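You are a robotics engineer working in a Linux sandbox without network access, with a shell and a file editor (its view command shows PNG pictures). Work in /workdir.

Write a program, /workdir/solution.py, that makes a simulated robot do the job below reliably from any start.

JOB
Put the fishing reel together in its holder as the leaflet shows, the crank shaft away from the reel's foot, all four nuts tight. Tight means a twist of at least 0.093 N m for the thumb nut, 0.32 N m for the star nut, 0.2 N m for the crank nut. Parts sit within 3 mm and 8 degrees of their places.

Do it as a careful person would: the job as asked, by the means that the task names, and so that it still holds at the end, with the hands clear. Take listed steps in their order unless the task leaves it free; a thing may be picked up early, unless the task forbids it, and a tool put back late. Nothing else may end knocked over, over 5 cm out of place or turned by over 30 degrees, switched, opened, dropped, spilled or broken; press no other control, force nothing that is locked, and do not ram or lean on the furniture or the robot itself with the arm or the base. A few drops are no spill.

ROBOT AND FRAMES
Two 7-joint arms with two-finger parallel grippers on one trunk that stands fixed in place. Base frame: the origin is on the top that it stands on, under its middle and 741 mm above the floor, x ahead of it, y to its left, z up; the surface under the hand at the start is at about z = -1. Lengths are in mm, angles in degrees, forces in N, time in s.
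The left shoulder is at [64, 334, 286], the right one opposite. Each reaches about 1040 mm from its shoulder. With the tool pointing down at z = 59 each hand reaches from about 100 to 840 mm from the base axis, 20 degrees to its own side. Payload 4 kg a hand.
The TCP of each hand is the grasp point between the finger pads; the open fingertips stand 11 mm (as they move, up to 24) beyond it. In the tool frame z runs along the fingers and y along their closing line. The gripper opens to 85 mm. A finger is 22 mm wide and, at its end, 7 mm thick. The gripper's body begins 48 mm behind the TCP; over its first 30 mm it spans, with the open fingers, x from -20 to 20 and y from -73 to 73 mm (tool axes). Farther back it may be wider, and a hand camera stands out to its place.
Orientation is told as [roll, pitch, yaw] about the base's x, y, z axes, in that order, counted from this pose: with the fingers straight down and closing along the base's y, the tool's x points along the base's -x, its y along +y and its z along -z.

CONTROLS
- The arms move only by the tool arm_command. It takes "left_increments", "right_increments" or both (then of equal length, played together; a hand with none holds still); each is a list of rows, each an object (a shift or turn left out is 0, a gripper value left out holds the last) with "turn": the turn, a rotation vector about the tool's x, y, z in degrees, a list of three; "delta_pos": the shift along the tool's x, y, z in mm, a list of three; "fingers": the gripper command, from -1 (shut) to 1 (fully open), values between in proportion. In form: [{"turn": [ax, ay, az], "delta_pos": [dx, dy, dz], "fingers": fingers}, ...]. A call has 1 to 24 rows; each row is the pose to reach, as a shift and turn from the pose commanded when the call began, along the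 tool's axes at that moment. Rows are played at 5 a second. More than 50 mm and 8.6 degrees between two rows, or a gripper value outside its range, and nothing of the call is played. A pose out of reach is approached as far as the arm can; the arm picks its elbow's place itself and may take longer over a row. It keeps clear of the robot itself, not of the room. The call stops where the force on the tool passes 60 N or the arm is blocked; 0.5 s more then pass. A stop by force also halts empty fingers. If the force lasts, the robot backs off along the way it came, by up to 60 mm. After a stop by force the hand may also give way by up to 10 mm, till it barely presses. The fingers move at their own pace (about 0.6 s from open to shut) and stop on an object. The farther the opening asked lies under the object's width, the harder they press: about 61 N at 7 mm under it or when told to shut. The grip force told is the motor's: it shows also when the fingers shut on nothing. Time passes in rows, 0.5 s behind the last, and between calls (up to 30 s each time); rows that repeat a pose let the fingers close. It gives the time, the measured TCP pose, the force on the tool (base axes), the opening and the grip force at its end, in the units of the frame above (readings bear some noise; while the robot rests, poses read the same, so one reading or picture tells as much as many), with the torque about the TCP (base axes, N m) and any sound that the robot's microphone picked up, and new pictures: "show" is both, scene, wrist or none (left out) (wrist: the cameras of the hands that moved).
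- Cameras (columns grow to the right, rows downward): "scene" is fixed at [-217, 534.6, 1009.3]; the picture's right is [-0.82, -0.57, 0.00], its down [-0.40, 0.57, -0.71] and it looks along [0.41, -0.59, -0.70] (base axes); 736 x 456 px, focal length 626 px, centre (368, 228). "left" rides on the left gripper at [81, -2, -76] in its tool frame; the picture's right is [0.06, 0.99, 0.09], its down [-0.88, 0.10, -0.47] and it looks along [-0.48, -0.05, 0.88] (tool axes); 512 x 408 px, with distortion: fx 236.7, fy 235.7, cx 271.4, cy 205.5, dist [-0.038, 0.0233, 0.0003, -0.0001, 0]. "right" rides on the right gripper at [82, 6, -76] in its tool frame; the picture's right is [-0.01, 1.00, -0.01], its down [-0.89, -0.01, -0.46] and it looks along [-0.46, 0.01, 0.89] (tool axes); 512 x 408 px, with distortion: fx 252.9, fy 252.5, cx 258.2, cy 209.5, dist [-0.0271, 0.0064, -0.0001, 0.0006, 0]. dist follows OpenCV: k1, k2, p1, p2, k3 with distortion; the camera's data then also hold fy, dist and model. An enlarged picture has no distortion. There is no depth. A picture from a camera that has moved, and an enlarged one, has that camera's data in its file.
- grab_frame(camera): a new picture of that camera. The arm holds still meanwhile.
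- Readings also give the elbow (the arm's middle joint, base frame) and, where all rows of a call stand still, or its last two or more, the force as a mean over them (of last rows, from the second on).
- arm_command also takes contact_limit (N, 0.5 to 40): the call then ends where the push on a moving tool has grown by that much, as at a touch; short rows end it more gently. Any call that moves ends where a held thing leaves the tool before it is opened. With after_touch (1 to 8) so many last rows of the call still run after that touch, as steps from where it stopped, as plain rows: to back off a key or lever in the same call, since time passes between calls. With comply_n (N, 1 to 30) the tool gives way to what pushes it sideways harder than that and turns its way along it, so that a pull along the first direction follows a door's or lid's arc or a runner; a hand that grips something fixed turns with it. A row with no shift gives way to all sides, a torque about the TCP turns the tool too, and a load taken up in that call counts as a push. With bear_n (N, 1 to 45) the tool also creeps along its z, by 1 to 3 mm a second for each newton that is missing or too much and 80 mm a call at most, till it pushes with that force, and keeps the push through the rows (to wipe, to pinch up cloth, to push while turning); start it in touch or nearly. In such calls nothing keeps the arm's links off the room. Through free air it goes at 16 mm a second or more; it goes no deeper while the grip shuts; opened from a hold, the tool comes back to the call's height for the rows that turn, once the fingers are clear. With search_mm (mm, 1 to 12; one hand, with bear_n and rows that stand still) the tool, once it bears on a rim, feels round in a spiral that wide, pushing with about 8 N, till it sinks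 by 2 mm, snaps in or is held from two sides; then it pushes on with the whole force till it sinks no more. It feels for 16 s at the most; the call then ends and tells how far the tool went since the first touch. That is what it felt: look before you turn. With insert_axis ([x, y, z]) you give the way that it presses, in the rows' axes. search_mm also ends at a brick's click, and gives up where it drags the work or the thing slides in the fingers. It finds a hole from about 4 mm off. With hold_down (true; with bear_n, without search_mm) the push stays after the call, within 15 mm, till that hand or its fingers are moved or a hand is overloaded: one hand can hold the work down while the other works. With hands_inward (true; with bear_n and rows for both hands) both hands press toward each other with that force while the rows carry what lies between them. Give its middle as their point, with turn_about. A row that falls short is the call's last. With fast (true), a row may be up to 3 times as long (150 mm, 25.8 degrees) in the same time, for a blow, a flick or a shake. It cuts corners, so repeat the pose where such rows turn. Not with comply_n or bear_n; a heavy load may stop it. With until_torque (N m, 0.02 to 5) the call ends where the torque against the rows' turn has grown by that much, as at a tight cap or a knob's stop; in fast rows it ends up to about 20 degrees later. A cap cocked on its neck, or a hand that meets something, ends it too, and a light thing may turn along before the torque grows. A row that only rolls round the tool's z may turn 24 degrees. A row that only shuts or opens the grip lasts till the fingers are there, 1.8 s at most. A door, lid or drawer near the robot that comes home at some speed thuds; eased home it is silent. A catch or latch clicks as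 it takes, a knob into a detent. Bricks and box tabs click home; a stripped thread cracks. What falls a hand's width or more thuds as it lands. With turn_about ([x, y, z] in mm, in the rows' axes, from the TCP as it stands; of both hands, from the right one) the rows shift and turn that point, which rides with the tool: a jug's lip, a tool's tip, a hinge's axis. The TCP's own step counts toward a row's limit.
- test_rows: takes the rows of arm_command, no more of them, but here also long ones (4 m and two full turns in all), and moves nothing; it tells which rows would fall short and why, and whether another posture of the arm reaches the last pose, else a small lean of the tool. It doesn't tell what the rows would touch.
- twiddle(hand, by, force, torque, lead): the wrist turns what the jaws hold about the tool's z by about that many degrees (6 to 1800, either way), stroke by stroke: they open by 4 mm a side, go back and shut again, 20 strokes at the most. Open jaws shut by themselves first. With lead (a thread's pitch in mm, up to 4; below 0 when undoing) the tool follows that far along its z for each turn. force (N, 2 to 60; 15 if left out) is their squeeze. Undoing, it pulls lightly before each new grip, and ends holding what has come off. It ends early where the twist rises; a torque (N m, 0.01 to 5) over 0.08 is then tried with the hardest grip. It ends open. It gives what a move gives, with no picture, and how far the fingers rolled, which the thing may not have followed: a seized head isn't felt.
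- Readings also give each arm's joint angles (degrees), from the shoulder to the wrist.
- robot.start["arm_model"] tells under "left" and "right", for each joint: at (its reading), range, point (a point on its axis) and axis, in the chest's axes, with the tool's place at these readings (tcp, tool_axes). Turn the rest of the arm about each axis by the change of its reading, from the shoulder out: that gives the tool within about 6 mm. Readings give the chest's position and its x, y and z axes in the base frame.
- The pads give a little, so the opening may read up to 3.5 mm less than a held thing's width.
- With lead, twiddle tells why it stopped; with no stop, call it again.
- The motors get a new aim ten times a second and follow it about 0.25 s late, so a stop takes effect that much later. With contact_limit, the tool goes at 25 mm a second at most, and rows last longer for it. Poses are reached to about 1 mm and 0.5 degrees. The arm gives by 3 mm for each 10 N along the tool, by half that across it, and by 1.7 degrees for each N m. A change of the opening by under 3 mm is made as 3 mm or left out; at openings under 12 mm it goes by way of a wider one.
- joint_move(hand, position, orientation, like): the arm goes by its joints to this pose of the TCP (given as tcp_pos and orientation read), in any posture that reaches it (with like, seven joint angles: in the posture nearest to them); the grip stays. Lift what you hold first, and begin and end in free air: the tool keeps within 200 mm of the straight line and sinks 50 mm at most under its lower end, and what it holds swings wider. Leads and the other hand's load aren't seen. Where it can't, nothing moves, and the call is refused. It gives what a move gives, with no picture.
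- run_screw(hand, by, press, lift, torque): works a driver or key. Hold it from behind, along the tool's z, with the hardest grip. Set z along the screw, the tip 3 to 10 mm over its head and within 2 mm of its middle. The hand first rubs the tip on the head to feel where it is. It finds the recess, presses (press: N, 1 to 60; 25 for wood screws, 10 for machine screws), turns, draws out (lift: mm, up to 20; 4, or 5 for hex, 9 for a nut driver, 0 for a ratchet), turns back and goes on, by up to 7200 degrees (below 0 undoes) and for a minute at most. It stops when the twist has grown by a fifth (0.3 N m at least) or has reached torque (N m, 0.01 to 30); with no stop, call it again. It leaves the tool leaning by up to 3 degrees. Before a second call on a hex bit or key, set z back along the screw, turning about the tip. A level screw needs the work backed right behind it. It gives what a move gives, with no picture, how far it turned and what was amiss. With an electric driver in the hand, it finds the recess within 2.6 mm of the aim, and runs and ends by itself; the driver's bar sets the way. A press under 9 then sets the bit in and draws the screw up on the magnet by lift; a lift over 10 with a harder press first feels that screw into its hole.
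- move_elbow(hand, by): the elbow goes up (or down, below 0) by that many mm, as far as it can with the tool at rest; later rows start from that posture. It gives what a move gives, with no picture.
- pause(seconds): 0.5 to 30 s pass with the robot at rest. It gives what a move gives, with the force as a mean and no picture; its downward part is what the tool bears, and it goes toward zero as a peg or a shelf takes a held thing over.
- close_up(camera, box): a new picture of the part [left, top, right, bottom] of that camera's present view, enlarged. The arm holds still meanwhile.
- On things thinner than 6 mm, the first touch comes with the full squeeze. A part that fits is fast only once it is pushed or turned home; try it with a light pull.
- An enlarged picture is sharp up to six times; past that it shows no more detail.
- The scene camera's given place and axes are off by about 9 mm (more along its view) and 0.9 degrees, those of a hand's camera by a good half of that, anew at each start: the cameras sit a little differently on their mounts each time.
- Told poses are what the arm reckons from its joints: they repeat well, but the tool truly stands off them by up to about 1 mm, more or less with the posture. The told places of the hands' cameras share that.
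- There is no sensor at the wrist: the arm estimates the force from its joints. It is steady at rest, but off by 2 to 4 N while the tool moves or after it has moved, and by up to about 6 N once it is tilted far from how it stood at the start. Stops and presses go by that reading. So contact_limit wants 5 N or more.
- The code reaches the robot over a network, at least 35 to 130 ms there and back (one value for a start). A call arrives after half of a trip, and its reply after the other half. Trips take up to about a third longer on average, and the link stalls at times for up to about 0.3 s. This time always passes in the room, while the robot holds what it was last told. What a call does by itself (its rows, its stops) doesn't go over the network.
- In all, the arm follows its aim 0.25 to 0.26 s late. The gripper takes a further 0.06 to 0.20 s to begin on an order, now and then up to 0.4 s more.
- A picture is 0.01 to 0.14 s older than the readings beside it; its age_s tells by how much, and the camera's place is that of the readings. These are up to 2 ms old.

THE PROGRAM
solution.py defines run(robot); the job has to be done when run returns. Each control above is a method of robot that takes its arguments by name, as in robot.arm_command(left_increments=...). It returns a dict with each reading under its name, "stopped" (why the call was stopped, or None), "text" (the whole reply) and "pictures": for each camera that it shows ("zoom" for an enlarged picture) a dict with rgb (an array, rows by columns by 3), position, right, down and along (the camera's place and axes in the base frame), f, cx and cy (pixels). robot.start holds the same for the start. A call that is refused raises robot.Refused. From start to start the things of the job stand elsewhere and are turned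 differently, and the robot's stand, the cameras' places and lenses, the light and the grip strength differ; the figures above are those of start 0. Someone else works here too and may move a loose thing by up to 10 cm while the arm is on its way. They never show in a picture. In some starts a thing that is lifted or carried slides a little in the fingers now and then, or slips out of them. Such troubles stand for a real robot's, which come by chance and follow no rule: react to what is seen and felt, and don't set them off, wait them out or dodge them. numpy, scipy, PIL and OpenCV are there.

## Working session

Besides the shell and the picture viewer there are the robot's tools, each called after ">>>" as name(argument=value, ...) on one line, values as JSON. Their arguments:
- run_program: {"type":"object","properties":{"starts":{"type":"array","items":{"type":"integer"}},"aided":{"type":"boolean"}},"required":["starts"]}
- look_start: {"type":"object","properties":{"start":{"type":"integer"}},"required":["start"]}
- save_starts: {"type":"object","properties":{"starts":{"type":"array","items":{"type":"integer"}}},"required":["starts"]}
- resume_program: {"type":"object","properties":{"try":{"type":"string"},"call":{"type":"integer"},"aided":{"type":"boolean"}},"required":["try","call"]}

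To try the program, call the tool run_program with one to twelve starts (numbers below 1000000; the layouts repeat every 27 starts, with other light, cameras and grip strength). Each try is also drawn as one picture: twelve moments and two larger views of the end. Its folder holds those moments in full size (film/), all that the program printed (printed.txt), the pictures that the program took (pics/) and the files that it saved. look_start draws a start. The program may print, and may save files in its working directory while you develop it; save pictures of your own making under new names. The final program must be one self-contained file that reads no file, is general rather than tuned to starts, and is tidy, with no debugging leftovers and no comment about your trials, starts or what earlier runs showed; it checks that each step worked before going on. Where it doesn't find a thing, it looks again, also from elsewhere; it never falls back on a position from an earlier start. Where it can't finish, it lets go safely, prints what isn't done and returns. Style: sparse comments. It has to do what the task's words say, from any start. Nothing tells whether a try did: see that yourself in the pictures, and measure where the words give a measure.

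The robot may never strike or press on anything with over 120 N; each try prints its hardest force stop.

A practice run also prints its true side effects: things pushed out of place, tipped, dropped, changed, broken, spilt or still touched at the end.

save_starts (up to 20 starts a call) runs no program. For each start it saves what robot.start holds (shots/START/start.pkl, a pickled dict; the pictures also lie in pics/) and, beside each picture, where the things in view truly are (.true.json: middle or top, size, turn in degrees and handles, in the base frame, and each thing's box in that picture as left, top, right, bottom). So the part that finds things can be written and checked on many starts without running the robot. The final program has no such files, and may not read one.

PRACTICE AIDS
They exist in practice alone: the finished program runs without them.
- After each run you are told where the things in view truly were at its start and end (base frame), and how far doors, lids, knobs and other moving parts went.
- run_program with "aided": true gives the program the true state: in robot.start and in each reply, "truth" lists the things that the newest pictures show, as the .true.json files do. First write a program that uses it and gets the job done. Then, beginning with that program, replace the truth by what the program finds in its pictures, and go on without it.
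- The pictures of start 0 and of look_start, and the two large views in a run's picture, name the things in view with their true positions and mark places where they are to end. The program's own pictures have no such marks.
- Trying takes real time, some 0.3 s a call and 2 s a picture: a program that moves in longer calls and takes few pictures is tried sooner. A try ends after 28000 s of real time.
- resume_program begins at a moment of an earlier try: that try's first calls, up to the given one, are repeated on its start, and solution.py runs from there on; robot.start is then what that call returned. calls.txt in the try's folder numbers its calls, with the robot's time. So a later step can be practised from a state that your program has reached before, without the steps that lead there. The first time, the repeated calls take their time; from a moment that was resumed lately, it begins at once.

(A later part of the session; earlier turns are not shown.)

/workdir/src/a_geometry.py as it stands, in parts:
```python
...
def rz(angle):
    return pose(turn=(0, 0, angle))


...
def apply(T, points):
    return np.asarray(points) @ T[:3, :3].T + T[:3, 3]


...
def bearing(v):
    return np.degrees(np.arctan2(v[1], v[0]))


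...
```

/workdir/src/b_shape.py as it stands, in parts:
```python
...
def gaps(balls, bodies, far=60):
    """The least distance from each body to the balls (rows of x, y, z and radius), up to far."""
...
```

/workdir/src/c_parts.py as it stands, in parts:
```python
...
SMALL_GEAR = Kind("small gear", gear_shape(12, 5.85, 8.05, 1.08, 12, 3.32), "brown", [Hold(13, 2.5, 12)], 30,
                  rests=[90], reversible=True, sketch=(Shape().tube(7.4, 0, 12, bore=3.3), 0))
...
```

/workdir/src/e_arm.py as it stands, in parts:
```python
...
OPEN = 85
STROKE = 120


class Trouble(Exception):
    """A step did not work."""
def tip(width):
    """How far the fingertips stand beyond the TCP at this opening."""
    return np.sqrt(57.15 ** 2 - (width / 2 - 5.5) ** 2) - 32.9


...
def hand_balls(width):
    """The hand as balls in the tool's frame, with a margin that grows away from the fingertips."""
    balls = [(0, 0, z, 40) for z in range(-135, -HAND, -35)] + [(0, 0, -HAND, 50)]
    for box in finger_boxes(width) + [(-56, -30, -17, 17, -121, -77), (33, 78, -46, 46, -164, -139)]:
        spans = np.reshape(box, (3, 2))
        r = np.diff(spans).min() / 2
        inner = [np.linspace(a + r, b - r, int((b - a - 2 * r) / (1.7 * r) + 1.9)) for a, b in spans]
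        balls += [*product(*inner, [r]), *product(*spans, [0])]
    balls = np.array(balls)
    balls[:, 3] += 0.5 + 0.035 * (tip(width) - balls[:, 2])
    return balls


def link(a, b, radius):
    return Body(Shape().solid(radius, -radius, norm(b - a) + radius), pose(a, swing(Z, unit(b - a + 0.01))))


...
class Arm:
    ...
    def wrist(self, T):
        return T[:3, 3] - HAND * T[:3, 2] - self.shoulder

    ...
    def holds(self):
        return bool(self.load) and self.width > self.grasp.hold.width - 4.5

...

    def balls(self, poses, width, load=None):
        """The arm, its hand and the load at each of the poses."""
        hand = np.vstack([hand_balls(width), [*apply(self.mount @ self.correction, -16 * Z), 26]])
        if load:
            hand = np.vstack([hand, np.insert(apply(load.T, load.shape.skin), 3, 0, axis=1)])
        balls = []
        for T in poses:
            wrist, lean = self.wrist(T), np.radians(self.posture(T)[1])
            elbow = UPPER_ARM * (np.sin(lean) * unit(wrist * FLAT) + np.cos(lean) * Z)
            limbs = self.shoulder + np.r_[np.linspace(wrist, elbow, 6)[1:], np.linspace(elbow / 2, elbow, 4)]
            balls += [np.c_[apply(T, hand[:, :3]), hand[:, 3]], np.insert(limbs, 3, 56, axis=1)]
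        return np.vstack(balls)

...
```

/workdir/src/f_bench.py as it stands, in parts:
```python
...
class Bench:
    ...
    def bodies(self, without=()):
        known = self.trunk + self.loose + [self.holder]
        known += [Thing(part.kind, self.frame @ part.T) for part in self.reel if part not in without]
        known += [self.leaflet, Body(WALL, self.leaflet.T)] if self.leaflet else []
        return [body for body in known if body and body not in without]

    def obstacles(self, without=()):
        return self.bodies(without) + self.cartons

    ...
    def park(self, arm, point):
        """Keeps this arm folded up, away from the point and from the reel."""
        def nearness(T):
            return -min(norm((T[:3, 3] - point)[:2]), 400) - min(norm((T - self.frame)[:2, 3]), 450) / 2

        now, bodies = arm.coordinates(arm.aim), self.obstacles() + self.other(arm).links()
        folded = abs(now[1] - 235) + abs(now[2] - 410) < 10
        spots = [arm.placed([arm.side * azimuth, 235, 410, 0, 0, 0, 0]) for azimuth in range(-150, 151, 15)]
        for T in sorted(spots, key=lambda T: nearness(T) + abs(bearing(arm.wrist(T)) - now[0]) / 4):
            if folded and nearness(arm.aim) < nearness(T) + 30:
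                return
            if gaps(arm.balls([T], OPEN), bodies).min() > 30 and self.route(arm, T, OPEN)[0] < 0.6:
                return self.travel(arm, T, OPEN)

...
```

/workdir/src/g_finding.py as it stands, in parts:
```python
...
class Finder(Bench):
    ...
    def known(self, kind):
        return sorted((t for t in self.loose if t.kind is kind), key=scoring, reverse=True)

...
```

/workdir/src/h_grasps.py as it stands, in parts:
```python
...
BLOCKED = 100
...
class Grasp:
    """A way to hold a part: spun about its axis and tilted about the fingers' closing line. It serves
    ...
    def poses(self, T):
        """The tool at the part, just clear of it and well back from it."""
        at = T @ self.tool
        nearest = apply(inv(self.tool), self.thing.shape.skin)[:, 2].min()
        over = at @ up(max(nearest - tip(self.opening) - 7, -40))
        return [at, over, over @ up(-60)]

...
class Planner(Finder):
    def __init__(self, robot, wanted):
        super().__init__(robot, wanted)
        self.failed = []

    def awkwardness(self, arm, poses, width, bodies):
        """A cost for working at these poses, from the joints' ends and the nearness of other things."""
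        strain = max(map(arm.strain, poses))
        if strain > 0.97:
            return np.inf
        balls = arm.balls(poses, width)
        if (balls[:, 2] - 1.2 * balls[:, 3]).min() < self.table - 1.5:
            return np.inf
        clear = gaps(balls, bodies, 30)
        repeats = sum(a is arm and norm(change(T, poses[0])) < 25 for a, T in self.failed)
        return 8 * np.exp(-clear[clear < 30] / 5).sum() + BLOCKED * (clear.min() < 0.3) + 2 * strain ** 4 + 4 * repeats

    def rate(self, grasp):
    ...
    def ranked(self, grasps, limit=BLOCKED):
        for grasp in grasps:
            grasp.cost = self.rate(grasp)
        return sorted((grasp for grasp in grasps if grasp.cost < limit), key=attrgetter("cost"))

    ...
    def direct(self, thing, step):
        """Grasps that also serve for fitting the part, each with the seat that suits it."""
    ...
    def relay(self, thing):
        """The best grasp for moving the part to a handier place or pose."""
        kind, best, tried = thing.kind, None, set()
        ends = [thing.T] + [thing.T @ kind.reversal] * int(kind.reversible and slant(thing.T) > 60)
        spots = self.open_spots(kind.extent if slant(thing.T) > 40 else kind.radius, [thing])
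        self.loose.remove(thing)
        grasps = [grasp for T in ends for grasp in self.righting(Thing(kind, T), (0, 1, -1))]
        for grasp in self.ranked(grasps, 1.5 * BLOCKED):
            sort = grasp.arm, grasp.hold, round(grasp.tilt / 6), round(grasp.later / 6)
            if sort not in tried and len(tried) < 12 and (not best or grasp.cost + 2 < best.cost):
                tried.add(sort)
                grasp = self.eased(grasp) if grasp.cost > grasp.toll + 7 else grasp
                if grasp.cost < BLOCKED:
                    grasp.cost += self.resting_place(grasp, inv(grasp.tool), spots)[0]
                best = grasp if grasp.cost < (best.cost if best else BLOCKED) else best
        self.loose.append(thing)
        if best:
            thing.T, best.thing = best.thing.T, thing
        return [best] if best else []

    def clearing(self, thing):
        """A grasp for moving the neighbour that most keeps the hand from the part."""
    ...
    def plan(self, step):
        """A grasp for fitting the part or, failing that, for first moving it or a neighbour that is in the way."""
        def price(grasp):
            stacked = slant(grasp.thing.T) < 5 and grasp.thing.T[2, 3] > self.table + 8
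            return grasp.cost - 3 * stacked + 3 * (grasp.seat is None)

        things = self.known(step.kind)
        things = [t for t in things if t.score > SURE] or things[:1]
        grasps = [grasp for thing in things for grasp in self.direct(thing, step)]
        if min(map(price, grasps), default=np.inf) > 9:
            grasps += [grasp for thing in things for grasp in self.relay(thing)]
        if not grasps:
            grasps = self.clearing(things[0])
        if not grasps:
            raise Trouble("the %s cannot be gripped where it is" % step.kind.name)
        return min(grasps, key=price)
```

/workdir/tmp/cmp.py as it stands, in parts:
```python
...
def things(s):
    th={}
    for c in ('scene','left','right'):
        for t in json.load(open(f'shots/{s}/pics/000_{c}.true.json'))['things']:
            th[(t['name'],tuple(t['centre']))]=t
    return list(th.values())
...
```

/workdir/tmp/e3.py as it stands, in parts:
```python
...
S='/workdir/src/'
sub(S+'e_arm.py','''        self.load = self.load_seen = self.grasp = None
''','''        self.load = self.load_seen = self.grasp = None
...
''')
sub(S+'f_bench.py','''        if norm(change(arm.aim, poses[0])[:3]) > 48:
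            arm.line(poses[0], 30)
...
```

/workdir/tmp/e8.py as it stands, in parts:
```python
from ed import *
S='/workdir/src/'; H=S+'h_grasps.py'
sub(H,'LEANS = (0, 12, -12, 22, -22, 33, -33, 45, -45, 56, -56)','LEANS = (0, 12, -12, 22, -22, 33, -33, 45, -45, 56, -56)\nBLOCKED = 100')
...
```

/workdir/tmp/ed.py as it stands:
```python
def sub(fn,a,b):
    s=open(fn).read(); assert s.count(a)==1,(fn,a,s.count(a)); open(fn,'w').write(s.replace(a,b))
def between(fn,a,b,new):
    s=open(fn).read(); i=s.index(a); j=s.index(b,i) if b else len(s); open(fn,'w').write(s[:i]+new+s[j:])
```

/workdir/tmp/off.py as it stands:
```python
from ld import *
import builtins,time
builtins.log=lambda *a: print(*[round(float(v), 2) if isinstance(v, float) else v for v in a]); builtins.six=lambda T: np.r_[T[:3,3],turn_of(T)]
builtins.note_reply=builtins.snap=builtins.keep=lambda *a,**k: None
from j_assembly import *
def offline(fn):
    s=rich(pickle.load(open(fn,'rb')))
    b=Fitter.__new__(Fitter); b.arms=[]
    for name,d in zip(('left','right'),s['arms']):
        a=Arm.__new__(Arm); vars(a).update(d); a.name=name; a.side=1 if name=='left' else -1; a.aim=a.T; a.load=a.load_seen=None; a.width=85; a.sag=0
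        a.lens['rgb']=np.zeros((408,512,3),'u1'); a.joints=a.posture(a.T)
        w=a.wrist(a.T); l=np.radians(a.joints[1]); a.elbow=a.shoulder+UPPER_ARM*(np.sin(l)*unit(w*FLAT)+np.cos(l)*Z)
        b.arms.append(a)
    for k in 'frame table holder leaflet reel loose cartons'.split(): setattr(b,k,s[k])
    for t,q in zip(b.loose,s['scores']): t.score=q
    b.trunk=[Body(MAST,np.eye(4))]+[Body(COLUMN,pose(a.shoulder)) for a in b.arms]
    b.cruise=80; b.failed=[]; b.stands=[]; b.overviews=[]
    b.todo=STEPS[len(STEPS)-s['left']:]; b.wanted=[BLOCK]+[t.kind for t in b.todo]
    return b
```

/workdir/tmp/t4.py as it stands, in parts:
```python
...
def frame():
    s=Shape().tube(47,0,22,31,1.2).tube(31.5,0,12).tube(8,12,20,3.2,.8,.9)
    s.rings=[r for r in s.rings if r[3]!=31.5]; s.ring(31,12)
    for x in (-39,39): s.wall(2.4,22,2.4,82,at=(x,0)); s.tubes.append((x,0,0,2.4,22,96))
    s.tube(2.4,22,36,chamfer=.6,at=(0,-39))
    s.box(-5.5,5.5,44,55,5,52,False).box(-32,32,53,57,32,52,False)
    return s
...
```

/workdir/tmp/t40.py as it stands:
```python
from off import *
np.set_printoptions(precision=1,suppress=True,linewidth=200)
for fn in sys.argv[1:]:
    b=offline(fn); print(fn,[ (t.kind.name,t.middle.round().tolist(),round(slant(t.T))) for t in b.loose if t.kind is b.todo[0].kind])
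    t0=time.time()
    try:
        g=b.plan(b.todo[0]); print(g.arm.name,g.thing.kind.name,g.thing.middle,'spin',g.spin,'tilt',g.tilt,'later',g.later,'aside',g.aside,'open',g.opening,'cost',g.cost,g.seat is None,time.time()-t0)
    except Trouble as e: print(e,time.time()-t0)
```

```bash
cd /workdir/tmp && cat > t45.py <<'EOF'
from rv import *
b=offline('../runs/022_start7/state_529.pkl'); t=b.known(SMALL_GEAR)[0]; bodies=b.obstacles([t]); arm=b.arms[0]
for tilt in(-12,-17,-22,-28):
  for aside in(1,1.6,2.2):
    g=Grasp(arm,t,t.kind.holds[0],175-bearing(t.T[:,0]),0,None,tilt,0,aside)
    if not g.possible: print(tilt,aside,'no'); continue
    P=g.poses(t.T); c=gaps(arm.balls(P,20),bodies,30)
    print(tilt,aside,apply(rz(-g.spin)@g.tool,tip(13)*Z),round(b.rate(g),1),[(getattr(getattr(bodies[i],'kind',None),'name',int(i)),float(c[i].round(1))) for i in np.argsort(c)[:4]],gaps(arm.balls(P[:2],20),[t]),round(max(map(arm.strain,P)),2))
EOF
python3 t45.py
```

```text
-12 1 [8.8  0.   4.05] 175.5 [(2, -9.0), ('reel frame', -0.5), ('holder', 0.5), ('bridge plate', 2.7)] [2.67] 0.81
-12 1.6 [ 9.6  -0.    4.05] 185.7 [(2, -9.8), ('reel frame', -0.9), ('holder', 0.6), ('bridge plate', 2.6)] [2.66] 0.81
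-12 2.2 [ 9.6  -0.    4.05] 186.9 [(2, -9.8), ('reel frame', -0.9), ('holder', 0.6), ('bridge plate', 2.6)] [2.66] 0.81
-17 1 [8.8  0.   4.85] 139.7 [('bridge plate', -1.6), ('holder', 0.0), (2, 0.8), ('reel frame', 4.0)] [2.7] 0.85
-17 1.6 [ 9.6  -0.    4.85] 141.9 [('bridge plate', -1.8), (2, 0.0), ('holder', 0.3), ('reel frame', 3.5)] [2.66] 0.85
-17 2.2 [10.4  -0.    4.85] 145.4 [('bridge plate', -2.0), (2, -0.8), ('holder', 0.3), ('reel frame', 3.0)] [2.67] 0.85
-22 1 [ 9.6  -0.    6.45] 145.4 [('bridge plate', -4.5), ('holder', -0.1), ('pillar', 2.5), ('reel frame', 6.1)] [2.68] 0.9
-22 1.6 [ 9.6  -0.    6.45] 146.6 [('bridge plate', -4.5), ('holder', -0.1), ('pillar', 2.5), ('reel frame', 6.1)] [2.68] 0.9
-22 2.2 [ 9.6  -0.    6.45] 147.8 [('bridge plate', -4.5), ('holder', -0.1), ('pillar', 2.5), ('reel frame', 6.1)] [2.68] 0.9
-28 1 [9.6  0.   7.25] inf [('bridge plate', -13.2), ('pillar', -5.3), ('holder', -1.0), ('reel frame', 2.5)] [2.71] 0.96
-28 1.6 [9.6  0.   7.25] inf [('bridge plate', -13.2), ('pillar', -5.3), ('holder', -1.0), ('reel frame', 2.5)] [2.71] 0.96
-28 2.2 [9.6  0.   7.25] inf [('bridge plate', -13.2), ('pillar', -5.3), ('holder', -1.0), ('reel frame', 2.5)] [2.71] 0.96
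```

```bash
cd /workdir/tmp && cat > e9.py <<'EOF'
from ed import *
S='/workdir/src/'; H=S+'h_grasps.py'
sub(H,'        self.failed = []\n','        self.failed, self.margin = [], 0\n')
sub(H,'''        return 8 * np.exp(-clear[clear < 30] / 5).sum() + BLOCKED * (clear.min() < 0.3) + 2 * strain ** 4 + 4 * repeats''',
'''        cost = 8 * np.exp(-clear[clear < 30] / 5).sum() + 2 * strain ** 4 + 4 * repeats
        return cost + BLOCKED * (clear.min() < self.margin)''')
between(H,'        grasps = [grasp for thing in things for grasp in self.direct',None,'''        for self.margin in (0.3, -2):
            grasps = [grasp for thing in things for grasp in self.direct(thing, step)]
            if min(map(price, grasps), default=np.inf) > 9:
                grasps += [grasp for thing in things for grasp in self.relay(thing)]
            grasps = grasps or self.clearing(things[0])
            if grasps:
                return min(grasps, key=price)
        raise Trouble("the %s cannot be gripped where it is" % step.kind.name)
''')
sub(H,'self.ranked(grasps, 1.5 * BLOCKED)','self.ranked(grasps, 2 * BLOCKED)')
sub('off.py','b.failed=[];','b.failed=[]; b.margin=.3;')
sub(S+'f_bench.py','''        for T in sorted(spots, key=lambda T: nearness(T) + abs(bearing(arm.wrist(T)) - now[0]) / 4):''',
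'''        for T in sorted(spots, key=lambda T: nearness(T) + abs(bearing(arm.wrist(T)) - now[0]) / 4 + 60 * (T[0, 3] < 0)):''')
EOF
python3 e9.py; python3 t40.py ../runs/022_start7/state_{529,753}.pkl; grep -B1 -A3 "STEP 5" ../runs/022_start7/log.txt | head; grep hop ../runs/022_start*/log.txt | awk '{d=$6/($5+20); if (d>0.12) print}' | head -20;  grep -h hop ../runs/022_start*/log.txt | awk '{n++; t+=$6; if($7>8)b++; if($8>3)c++} END{print n,t,b,c}'
```

```text
../runs/022_start7/state_529.pkl [('small gear', [147.0, -319.0, -4.0], 0)]
left small gear [ 146.9 -319.4   -3.5] spin 188.2317547026478 tilt -17.722985175157756 later 0 aside 0.2189911710875404 open 27 cost 41.89604809042031 True 4.719288349151611
../runs/022_start7/state_753.pkl [('small gear', [147.0, -319.0, -4.0], 0)]
left small gear [ 146.9 -319.4   -3.5] spin 188.2317547026478 tilt -17.722985175157756 later 0 aside 0.2189911710875404 open 27 cost 43.21691934002279 True 4.366410732269287
[529 677]   seen 0.72 [-0.56 -0.23  0.74 -0.03  0.18  0.04] | true [ 0.  -0.1  0.7] yaw -1 tilt 0
[529 677] STEP 5 small gear
[529 677]  plan left crank nut [ 139.11 -426.59   -1.17] slant 0.02 spin 30 tilt 25.02 later 0 open 34 cost 10.89 relay
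[536 686]   hover 0.4 [-1.74 -0.35 13.16 -0.   -0.01 -0.  ]
[536 686]  plan right crank nut [ 137.37 -426.94   11.99] slant 0.03 spin 75 tilt -44.98 later 0 open 34 cost 9.15 relay
--
[753 1072]   TROUBLE the small gear cannot be gripped where it is
[753 1072] STEP 5 small gear
[753 1072]   TROUBLE the small gear cannot be gripped where it is
[753 1072] STEP 5 small gear
1219 2867.1 14 1
```

```bash
cd /workdir/tmp && cat > e10.py <<'EOF'
from ed import *
S='/workdir/src/'; H=S+'h_grasps.py'; A=S+'e_arm.py'
sub(H,'        self.failed, self.margin = [], 0\n','        self.failed, self.margin = [], MARGIN\n')
sub(H,'clear.min() < self.margin','clear.min() < 0.3')
sub(H,'for self.margin in (0.3, -2):','for self.margin in (MARGIN, MARGIN / 4):')
sub(H,'balls = arm.balls(poses, width)','balls = arm.balls(poses, width, margin=self.margin)')
sub('off.py','b.margin=.3','b.margin=MARGIN')
sub(A,'STROKE = 120\n','STROKE = 120\nMARGIN = 0.035\n')
sub(A,'''"""The hand as balls in the tool's frame, with a margin that grows away from the fingertips."""''','''"""The hand as balls in the tool's frame."""''')
between(A,'''    balls = np.array(balls)
    balls[:, 3] +=''','def link','''    return np.array(balls)


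''')
between(A,'    def balls(self','        if load:','''    def balls(self, poses, width, load=None, margin=MARGIN):
        """The arm, its hand and the load at each of the poses, with a margin that grows away from the fingertips."""
        hand = np.vstack([hand_balls(width), [*apply(self.mount @ self.correction, -16 * Z), 22]])
        hand[:, 3] += 0.5 + margin * (tip(width) - hand[:, 2])
''')
EOF
python3 e10.py; python3 t40.py ../runs/022_start7/state_{529,753}.pkl
```

```text
../runs/022_start7/state_529.pkl [('small gear', [147.0, -319.0, -4.0], 0)]
left small gear [ 146.9 -319.4   -3.5] spin 186.31526938113353 tilt -16.646245249541895 later 0 aside 1.1698088202755377 open 27 cost 35.60992085757992 True 4.7602598667144775
../runs/022_start7/state_753.pkl [('small gear', [147.0, -319.0, -4.0], 0)]
left small gear [ 146.9 -319.4   -3.5] spin 186.31526938113353 tilt -16.646245249541895 later 0 aside 1.1698088202755377 open 27 cost 36.99709836344073 True 4.144978284835815
```

```bash
cd /workdir; wc -l src/*; ls tmp | head -100
```

```text
  101 src/a_geometry.py
  187 src/b_shape.py
  168 src/c_parts.py
  191 src/d_vision.py
  239 src/e_arm.py
  124 src/f_bench.py
  352 src/g_finding.py
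  233 src/h_grasps.py
  170 src/i_handling.py
  246 src/j_assembly.py
 2011 total
a.png
cal17left.pkl
cal17right.pkl
cal44left.pkl
cal44right.pkl
cal9left.pkl
cal9right.pkl
cart.py
cb17left.pkl
cb17right.pkl
cb44left.pkl
cb44right.pkl
cb9left.pkl
cb9right.pkl
cmp.py
det.py
det2.py
det3.py
det3.sh
dv.py
e1.py
e10.py
e2.py
e3.py
e4.py
e5.py
e6.py
e7.py
e8.py
e9.py
ed.py
ev.py
ev.sh
geo17.pkl
geo44.pkl
geo9.pkl
im0.pkl
im1.pkl
layouts.pkl
ld.py
leaf.png
lint.py
map.png
mos.py
o0
o1.txt
o2.txt
off.py
parts0.png
parts1.png
pv.py
rv.py
s.png
sc0.png
sc1.png
sc2.png
sh.py
sheet.py
stats.py
t1.py
t2.py
t20.py
t21.py
t22.py
t23.py
t24.py
t25.py
t3.py
t30.py
t31.py
t32.py
t33.py
t34.py
t35.py
t36.py
t4.py
t40.py
t41.py
t42.py
t43.py
t44.py
t45.py
t5.py
t6.py
t7.py
t8.py
tr17.pkl
tw.py
```

```bash
cd /workdir && cat src/i_handling.py
```

```text
from h_grasps import *  #DEV


# ---------------------------------------------------------------- taking and putting down

class Handler(Planner):
    def approach(self, grasp):
        """Goes over the part and looks at it and its neighbours; None if it is not quite where it was."""
        arm, thing = grasp.arm, grasp.thing
        self.send(arm, grasp.poses(thing.T)[2], max(grasp.opening, 45))
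        seen, view = self.examine(arm, thing.kind, thing.T, 14, [thing])
        moved = norm(change(grasp.poses(thing.T)[0], grasp.poses(seen.T)[0]))
        log('  hover', seen.score, change(thing.T, seen.T)); snap('hover' + thing.kind.name, view, [(seen.shape, seen.T)])  #LOG
        if seen.score < LIKELY:
            self.loose.remove(thing)
            self.find(thing.kind, thing.middle)
            return None
        thing.T, thing.score = seen.T, max(seen.score, thing.score)
        others = [t for t in self.loose if t is not thing]
        for other, gap in zip(others, gaps(arm.balls(grasp.poses(thing.T)[:1], grasp.opening), others)):
            if gap < 12:
                again, _ = self.examine(arm, other.kind, other.T, 8, [other])
                other.T = again.T if again.score > SURE else other.T
        return view if moved < 12 and self.rate(grasp) < grasp.cost + 2 else None

    def pinpoint(self, thing, views):
        """The part's pose from close views and from what it rests on."""
        kind = thing.kind
        lean = 0.3 if min(abs(slant(thing.T) - abs(rest)) for rest in (0, *kind.rests)) < 2 else 4
        T = refine(views, [kind.shape], thing.T, (2, 2, 1.5, lean, lean, 4), (3, 1.5, 0.7), kind.middle)
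        skin = apply(T, kind.shape.skin)
        gap = (skin[:, 2] - self.ground(skin, [thing])).min()
        log('  gap', gap)  #LOG
        T = up(-0.7 * gap * (abs(gap) < 3)) @ T
        return refine(views, [kind.shape], T, (2, 2, 0.02, lean, lean, 4), (1.5, 0.7, 0.5), kind.middle)

    def pick(self, grasp, first_view):
        arm, thing, kind = grasp.arm, grasp.thing, grasp.thing.kind
        if not arm.line(grasp.poses(thing.T)[1], width=grasp.opening, rest=True):
            raise Trouble("the hand did not get to the " + kind.name)
        view = self.look(arm, thing.middle, kind.extent + 5, [thing])
        T = self.pinpoint(thing, [first_view, view])
        log('  over', likeness(view, kind.shape, T), change(thing.T, T), 'z', T[2, 3] - self.table, truly(kind, T)); snap('over' + kind.name, view, [(kind.shape, T)])  #LOG
        if likeness(view, kind.shape, T) < FAINT:
            raise Trouble("the %s has moved" % kind.name)
        thing.T = T
        at, over, _ = grasp.poses(T)
        arm.line(over @ up(3), 4, rest=True)
        if arm.feel(at, 3):
            if (inv(at) @ arm.T)[2, 3] < -2.5:
                raise Trouble("the fingers met something beside the " + kind.name)
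            arm.rise(1)
        arm.grip(0)
        arm.grip(0)
        if not -4 < arm.width - grasp.hold.width < 3.5:
            raise Trouble("the fingers missed the " + kind.name)
        self.loose.remove(thing)
        arm.load, arm.load_seen, arm.grasp = Thing(kind, inv(arm.T) @ T), None, grasp
        self.measure_load(arm)

    def measure_load(self, arm):
        """Follows the part in the fingers by how its picture has changed since it was taken."""
        kind, pinched = arm.load.kind, arm.grasp.hold.middle
        if not arm.holds():
            raise Trouble("the %s slipped out" % kind.name)
        view = self.look(arm, apply(arm.T, arm.load.middle), kind.extent + 7)

        def moved(H, x):
            return nudge(H @ pinched, np.array(x)) @ inv(pinched)

        def fitted(H, spread, reaches):
            H = moved(H, fit([(view, kind.shape)], lambda x: [view.tool @ moved(H, x)], spread, reaches)[0])
            return Thing(kind, H, likeness(view, kind.shape, view.tool @ H))

        free, last = (1.5, 0.4, 2, 0.7, 2, 2), arm.load_seen
        if not last:
            before = arm.load.T  #LOG
            arm.load = fitted(arm.load.T, (0.4, 1, 0.1, 1, 0.5, 3), (2, 1, 0.5))
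            arm.load_seen = fitted(arm.load.T, free, (1, 0.5, 0.5))
            log('  gripped', arm.width, arm.load.score, change(before @ pinched, arm.load.T @ pinched), 'bias', change(arm.load.T @ pinched, arm.load_seen.T @ pinched), 'at', (arm.load.T @ pinched)[:3, 3]); snap('grip' + kind.name, view, [(kind.shape, view.tool @ arm.load.T)])  #LOG
            return
        seen, usual = fitted(last.T, free, (1, 0.5)), arm.load.score
        if seen.score < 0.8 * usual:
            tries = [fitted(moved(last.T, (x, 0, z, 0, turn, 0)), (2, 0.4, 3, 1, 6, 4), (3, 2, 1, 0.5))
                     for x, z, turn in product((-3, 0, 3), (-3, 0, 3, 7), (-10, 0, 10))]
            seen = max([seen] + [t for t in tries if t.score > seen.score + 0.1], key=scoring)
        log('  in hand', arm.width, seen.score, change(last.T @ pinched, seen.T @ pinched), truly(kind, view.tool @ arm.load.T))  #LOG
        if seen.score < 0.7 * usual or norm(change(last.T @ pinched, seen.T @ pinched)) > 1.5: log('  SLID', kind.name, seen.score, usual, change(last.T @ pinched, seen.T @ pinched)); snap('slid' + kind.name, view, [(kind.shape, view.tool @ seen.T)])  #LOG
        if seen.score > 0.6 * usual and norm(change(last.T @ pinched, seen.T @ pinched) * [2, 2, 2, 1, 1, 1]) > 1.2:
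            arm.load.T, arm.load_seen = seen.T @ inv(last.T) @ arm.load.T, seen

    def withdraw(self, arm):
        """Lifts the hand, and what it holds, straight up out of the reel."""
        local = apply(inv(self.frame), arm.balls([arm.aim], arm.width, arm.load)[:, :3])
        depth = self.reel_top + 10 - local[norm(local[:, :2], axis=1) < 62, 2].min(initial=np.inf)
        if depth > 2 and not arm.rise(depth):
            raise Trouble("the hand is caught in the reel")

    def release(self, arm, opening):
        arm.load = None
        arm.grip(opening)

    def set_down(self, arm):
        grasp, kind = arm.grasp, arm.load.kind
        _, place = self.resting_place(grasp, arm.load.T, self.open_spots(kind.extent if grasp.later else kind.radius))
        if place is None:
            raise Trouble("no room to put down the " + kind.name)
        self.send(arm, up(25) @ place @ inv(arm.load.T))
        self.measure_load(arm)
        T = place @ inv(arm.load.T)
        if not arm.feel(up(5) @ T, 4):
            arm.feel(up(-8) @ T, 1)
        log('  set down', six(inv(place) @ arm.T @ arm.load.T), place[:3, 3], grasp.later)  #LOG
        thing = Thing(kind, pose((arm.T @ arm.load.T - place)[:3, 3] * FLAT) @ place, SURE + 0.01)
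        self.release(arm, grasp.hold.width + 20)
        arm.rise(45)
        if kind.stays(grasp.later):
            self.loose.append(thing)
        else:
            self.find(kind, thing.middle)

    def fetch(self, step):
        """Takes a part for this step in a grasp that serves for fitting it."""
        for _ in range(10):
            if not self.find(step.kind):
                raise Trouble("no %s was found" % step.kind.name)
            grasp = self.plan(step)
            arm, thing = grasp.arm, grasp.thing
            log(' plan', arm.name, thing.kind.name, thing.middle, 'slant', slant(thing.T), 'spin', grasp.spin, 'tilt', grasp.tilt, 'later', grasp.later, 'open', grasp.opening, 'cost', grasp.cost, 'relay' if grasp.seat is None else '')  #LOG
            try:
                view = self.approach(grasp)
                if not view:
                    continue
                self.pick(grasp, view)
            except Trouble as trouble:
                print("Trying anew: %s." % trouble)
                log('  TROUBLE', trouble)  #LOG
                at, over, _ = grasp.poses(thing.T)
                self.failed.append((arm, at))
                thing.score *= 0.8
                if norm(change(arm.T, at)[:3]) < 45:
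                    self.release(arm, grasp.opening)
                    arm.line(over, rest=True)
                continue
            if not arm.rise(22):
                raise Trouble("the %s did not come up" % thing.kind.name)
            if grasp.seat is not None:
                return arm
            self.set_down(arm)
        raise Trouble("the %s could not be picked up" % step.kind.name)

    def recover(self, arm):
        """Puts down what the hand still holds, or looks for what it has lost."""
        if not arm.load:
            return
        kind = arm.load.kind
        try:
            arm.grip(0)
            if arm.holds():
                self.withdraw(arm)
                return self.set_down(arm)
        except Trouble as trouble:
            print("Letting go: %s." % trouble)
            log('  TROUBLE in recovery', trouble)  #LOG
            if arm.holds():
                arm.feel(up(self.table - arm.aim[2, 3]) @ arm.aim, 4)
        last = apply(arm.T, arm.load.middle)
        self.release(arm, arm.grasp.hold.width + 8)
        self.withdraw(arm)
        self.find(kind, last)
```

```bash
cd /workdir && cat src/j_assembly.py
```

```text
from i_handling import *  #DEV


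# ---------------------------------------------------------------- putting the reel together

class Step:
    """A part goes on at height entry and comes to rest at seat. A nut is then screwed
    down by six turns of its pitch, and tightened to twist (N m)."""

    def __init__(self, kind, at, entry, seat, yaw=0, pitch=0, twist=0):
        self.kind, self.at, self.entry, self.seat, self.yaw = kind, at, entry, seat, yaw
        self.pitch, self.twist = pitch, twist
        self.home, self.width = seat - 6 * pitch, kind.holds[0].width
        self.opening = 56 if kind is STAR_NUT else self.width + 9


STEPS = [
    Step(PILLAR, ROD_A, 96, 20), Step(PILLAR, ROD_B, 96, 20), Step(PILLAR, PIN, 34, 20),
    Step(SPOOL, (0, 0), 18, 7.8),
    Step(PLATE, (0, 0), 96, 60.4),
    Step(SMALL_GEAR, (0, 0), 78, 66, yaw=15), Step(LARGE_GEAR, SHAFT, 124, 66, yaw=90),
    Step(COLLAR, SHAFT, 124, 74.8),
    Step(COVER, (0, 0), 96, 65.7),
    Step(THUMB_NUT, ROD_A, 96, 88, pitch=0.8, twist=0.3), Step(THUMB_NUT, ROD_B, 96, 88, pitch=0.8, twist=0.3),
    Step(STAR_NUT, SHAFT, 124, 101.5, pitch=1.25, twist=0.8),
    Step(CRANK, SHAFT, 124, 106),
    Step(CRANK_NUT, SHAFT, 124, 121.5, pitch=1.25, twist=0.5),
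]
OFFSETS = [0 * Z, 0 * Z, *1.1 * heading(np.array([0, 180, 90, 270])), *2 * heading(np.arange(0, 360, 60))]


def room(arm):
    """How far the wrist can still turn clockwise."""
    return arm.coordinates(arm.aim)[6] + STROKE


class Fitter(Handler):
    def measure_reel(self, arm):
        """Follows the reel, which has some play in its holder."""
        view = self.look(arm, apply(self.frame, 0.5 * self.reel_top * Z), 72, self.reel)
        view.screens += [Body(arm.load.shape, view.tool @ arm.load.T)] if arm.load else []
        parts = [part for part in self.reel if part.kind in (FRAME, PLATE, COVER)]
        pairs = [(view.behind([Body(p.shape, self.frame @ p.T) for p in self.reel if p is not part]), part.shape)
                 for part in parts]
        results = []
        for yaw in (0, 4, -4, 8, -8):
            results.append(fit(pairs, lambda x: [nudge(self.frame, x) @ part.T for part in parts],
                               (1, 1, 0.3, 0.05, 0.05, 2), (2.5, 1.2, 0.7), (0, 0, 0, 0, 0, yaw)))
            if results[-1][1] > 0.6:
                break
        x, quality = max(results, key=lambda result: result[1])
        log('  reel', x, quality, truly(FRAME, nudge(self.frame, x)))  #LOG
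        if quality < 0.4: snap('reel', view, [(p.shape, nudge(self.frame, x) @ p.T) for p in parts])  #LOG
        if quality > 0.3:
            self.frame = nudge(self.frame, x)

    def axis(self, step):
        """Where the step's rod or shaft stands, in the frame's axes."""
        plates = [part.T for part in self.reel if part.kind is PLATE and (step.at == SHAFT or step.kind is SMALL_GEAR)]
        return apply(plates[0] if plates else np.eye(4), (*step.at, 0)) * FLAT

    def insert(self, arm, step, seat):
        """Lowers the part onto its seat, feeling round for the way in if it meets a rim."""
        def held(height, offset=0 * Z):
            return pose(offset) @ self.frame @ up(height + arm.sag) @ seat @ inv(arm.load.T)

        self.send(arm, held(self.reel_top + 14))
        for attempt, offset in enumerate(OFFSETS):
            for height in (step.entry + 8, step.entry + 3):
                self.measure_load(arm)
                self.measure_reel(arm)
                if not arm.line(held(height, offset), 6, rest=True):
                    raise Trouble("the %s did not get over its place" % step.kind.name)
            log('  aimed', six(inv(self.frame @ seat) @ arm.T @ arm.load.T))  #LOG
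            legs = [(step.entry - 5, 1), (step.seat + 4, 3)] if step.entry > step.seat + 12 else []
            for height, pace in legs + [(step.seat - 6, 1)]:
                if arm.feel(held(height, offset), pace):
                    break
            self.measure_load(arm)
            proud = (inv(self.frame) @ arm.T @ arm.load.T)[2, 3] - step.seat - arm.sag
            log('  down', proud, 'sag', arm.sag, six(inv(self.frame @ seat) @ arm.T @ arm.load.T), arm.force)  #LOG
            if -4.5 < proud < min(3.5, 0.65 * (step.entry - step.seat) + 0.15 * attempt):
                arm.sag += 0.4 * np.clip(proud, -2, 2)
                return
            log('  RETRY', proud)  #LOG
            arm.line(held(step.entry + 8, offset), 5, rest=True)
        raise Trouble("the %s did not go on" % step.kind.name)

    def start_thread(self, arm):
        """Turns the nut about its own axis, with a light push, so that its thread takes."""
        pivot, before = pose(apply(arm.aim, arm.load.middle)), room(arm)
        arm.play([up(-min(angle / 40, 1.5)) @ pivot @ rz(-angle) @ inv(pivot) @ arm.aim
                  for angle in np.arange(8, before, 8)], until_torque=0.4)
        log('   started', before - room(arm), arm.twist, arm.force, (inv(self.frame) @ arm.T @ arm.load.T)[:3, 3])  #LOG
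        return before - room(arm)

    def regrip(self, arm, step, width):
        """Opens, turns the wrist back and takes the nut again. Gives the twist that is read without a load."""
        self.release(arm, step.opening)
        idle = arm.twist
        arm.roll(-60 * ((2 * STROKE + 10 - room(arm)) // 60))
        place = self.working_pose(step, 0, step.home + arm.sag)[:3, 3]
        place += self.frame[:3, :3] @ (self.axis(step) - (*step.at, 0))
        arm.line(tool(place, bearing(-arm.aim[:, 0])), 4, rest=True)
        idle = (idle + arm.twist) / 2
        arm.grip(width)
        return idle

    def run_down(self, arm, step, turned):
        while turned < 1980:
            self.regrip(arm, step, step.width - 3)
            before = room(arm)
            arrived = arm.roll(min(before, 2000 - turned), until_torque=0.3)
            turned += max(before - room(arm), 20)
            log('   stroke', turned, arrived, arm.twist, arm.width, arm.force, arm.joints[2])  #LOG
            if not arrived and arm.twist > 0.25:
                return

    def tighten(self, arm, step):
        """Turns the nut on in small steps with the hardest grip; True once it is tight."""
        idle, felt = [self.regrip(arm, step, 0)], []
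        while len(felt) < 100 and arm.width > step.width - 3.5:
            lack = step.twist - np.mean(felt[-3:] or 0)
            pads_slip = len(felt) > 25 and np.mean(felt[-12:]) > 0.55 * step.twist
            if lack < 0 and len(felt) >= 3 or pads_slip:
                return True
            if room(arm) < 5:
                idle.append(self.regrip(arm, step, 0))
            turn = np.clip(20 * min(lack, step.twist - np.mean(felt[-1:] or 0)) / step.twist, 2, 14)
            arm.play(2 * [arm.aim @ rz(turn)])
            felt.append(arm.twist - np.mean(idle))
            log('   turn', turn, felt[-1], np.mean(idle), arm.force, arm.width)  #LOG
        return False

    def return_to(self, step, nut):
        """Brings a hand down round a nut that sits on its thread, and gives that arm."""
        yaws = bearing(nut.T[:, 0]) + np.array(step.kind.holds[0].spins)
        _, arm, yaw = min(((self.mounting_cost(arm, step, yaw), arm, yaw) for arm in self.arms for yaw in yaws), key=first)
        self.send(arm, self.working_pose(step, yaw, self.reel_top + 25), step.opening)
        self.measure_reel(arm)
        arm.line(self.working_pose(step, yaw, self.reel_top + 18), rest=True)
        if arm.feel(self.working_pose(step, yaw, step.seat), 3):
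            arm.rise(30)
            raise Trouble("the fingers did not get round the " + step.kind.name)
        return arm

    def inspect(self, arm, step, seat):
        """Lets go of the part and gives it as it is seen in its place, in the frame's axes, or else None."""
        kind = step.kind
        self.release(arm, step.opening)
        arm.rise(max(self.reel_top, step.seat + kind.height) + 16 + tip(arm.width) - (inv(self.frame) @ arm.aim)[2, 3])
        arm.grip(60)
        for turn in (0, 70, 70):
            if turn:
                c = arm.coordinates(arm.aim)
                self.travel(arm, arm.placed([*c[:6], wrap(c[6] + turn, 240)]))
            self.measure_reel(arm)
            view = self.look(arm, apply(self.frame @ up(step.home) @ seat, kind.middle), kind.extent + 9)
            for T in (up(height) @ seat for height in np.arange(step.home, step.seat + 2, 2.5)):
                seen = locate(view, kind, self.frame @ T, 1.5)
                part = Thing(kind, inv(self.frame) @ seen.T, likeness(view, kind.shape, seen.T))
                twisted = kind.period >= 180 and abs(wrap(bearing(part.T[:, 0]), kind.period)) > 6
                log('  seen', part.score, change(T, part.T), truly(kind, seen.T)); snap('seen' + kind.name, view, [(kind.shape, seen.T)])  #LOG
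                if part.score > LIKELY and norm(change(T, part.T)[:3]) < 2.5 and not twisted:
                    return part
        log('  UNSEEN')  #LOG
        return None

    def secure(self, arm, step, seat):
        """Screws the part down if it is a nut. Gives the part as it is then seen, and whether it was felt to sit."""
        part, felt = None, arm.holds()
        try:
            if felt and step.twist:
                self.run_down(arm, step, self.start_thread(arm))
                felt = self.tighten(arm, step)
            part = self.inspect(arm, step, seat)
            for _ in range(2):
                if part and step.twist and not felt:
                    arm = self.return_to(step, part)
                    self.run_down(arm, step, 0)
                    felt = self.tighten(arm, step)
                    part = self.inspect(arm, step, seat)
        except Trouble as trouble:
            print("While checking the %s: %s." % (step.kind.name, trouble))
            log('  TROUBLE in secure', trouble)  #LOG
        return part, felt

    def mount(self, step):
        arm, kind = self.fetch(step), step.kind
        seat = pose(self.axis(step)) @ arm.grasp.seat
        try:
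            self.insert(arm, step, seat)
        except Trouble:
            arm.grip(0)
            if arm.holds() or norm((arm.T @ arm.load.T - self.frame @ seat)[:2, 3]) > 8:
                raise
            log('  TROUBLE: slipped over its place')  #LOG
        part, felt = self.secure(arm, step, seat)
        self.reel.append(part or Thing(kind, up(step.home) @ seat))
        if not part:
            self.find(kind, self.frame[:3, 3])
            if not felt or self.missing(kind) <= 0:
                self.reel.pop()
                raise Trouble("the %s is not in its place" % kind.name)
        elif step.twist and not felt:
            print("The %s did not come tight." % kind.name)
        self.wanted.remove(kind)

    def assemble(self, todo):
        attempts = 0
        while todo:
            log('STEP', len(STEPS) - len(todo), todo[0].kind.name); checkpoint(self, todo)  #LOG
            try:
                self.mount(todo[0])
                del todo[0]
                attempts = 0
            except Trouble as trouble:
                log('  TROUBLE', trouble)  #LOG
                for arm in self.arms:
                    self.recover(arm)
                attempts += 1
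                if attempts == 5:
                    raise
                print("Trying anew: %s." % trouble)

    def stand_back(self):
        for arm in sorted(self.arms, key=lambda arm: arm.T[2, 3]):
            try:
                self.withdraw(arm)
                self.park(arm, self.frame[:3, 3])
            except Trouble as trouble:
                print("Not folded up: %s." % trouble)


def run(robot):
    robot = Counted(robot)  #LOG
    todo = list(STEPS)
    fitter = Fitter(robot, [BLOCK] + [step.kind for step in STEPS])
    try:
        fitter.survey()
        fitter.assemble(todo)
    except Trouble as trouble:
        print("Stopped: %s. Not fitted: %s." % (trouble, ", ".join(step.kind.name for step in todo)))
    if fitter.reel:
        fitter.stand_back()
    finish()  #LOG
```

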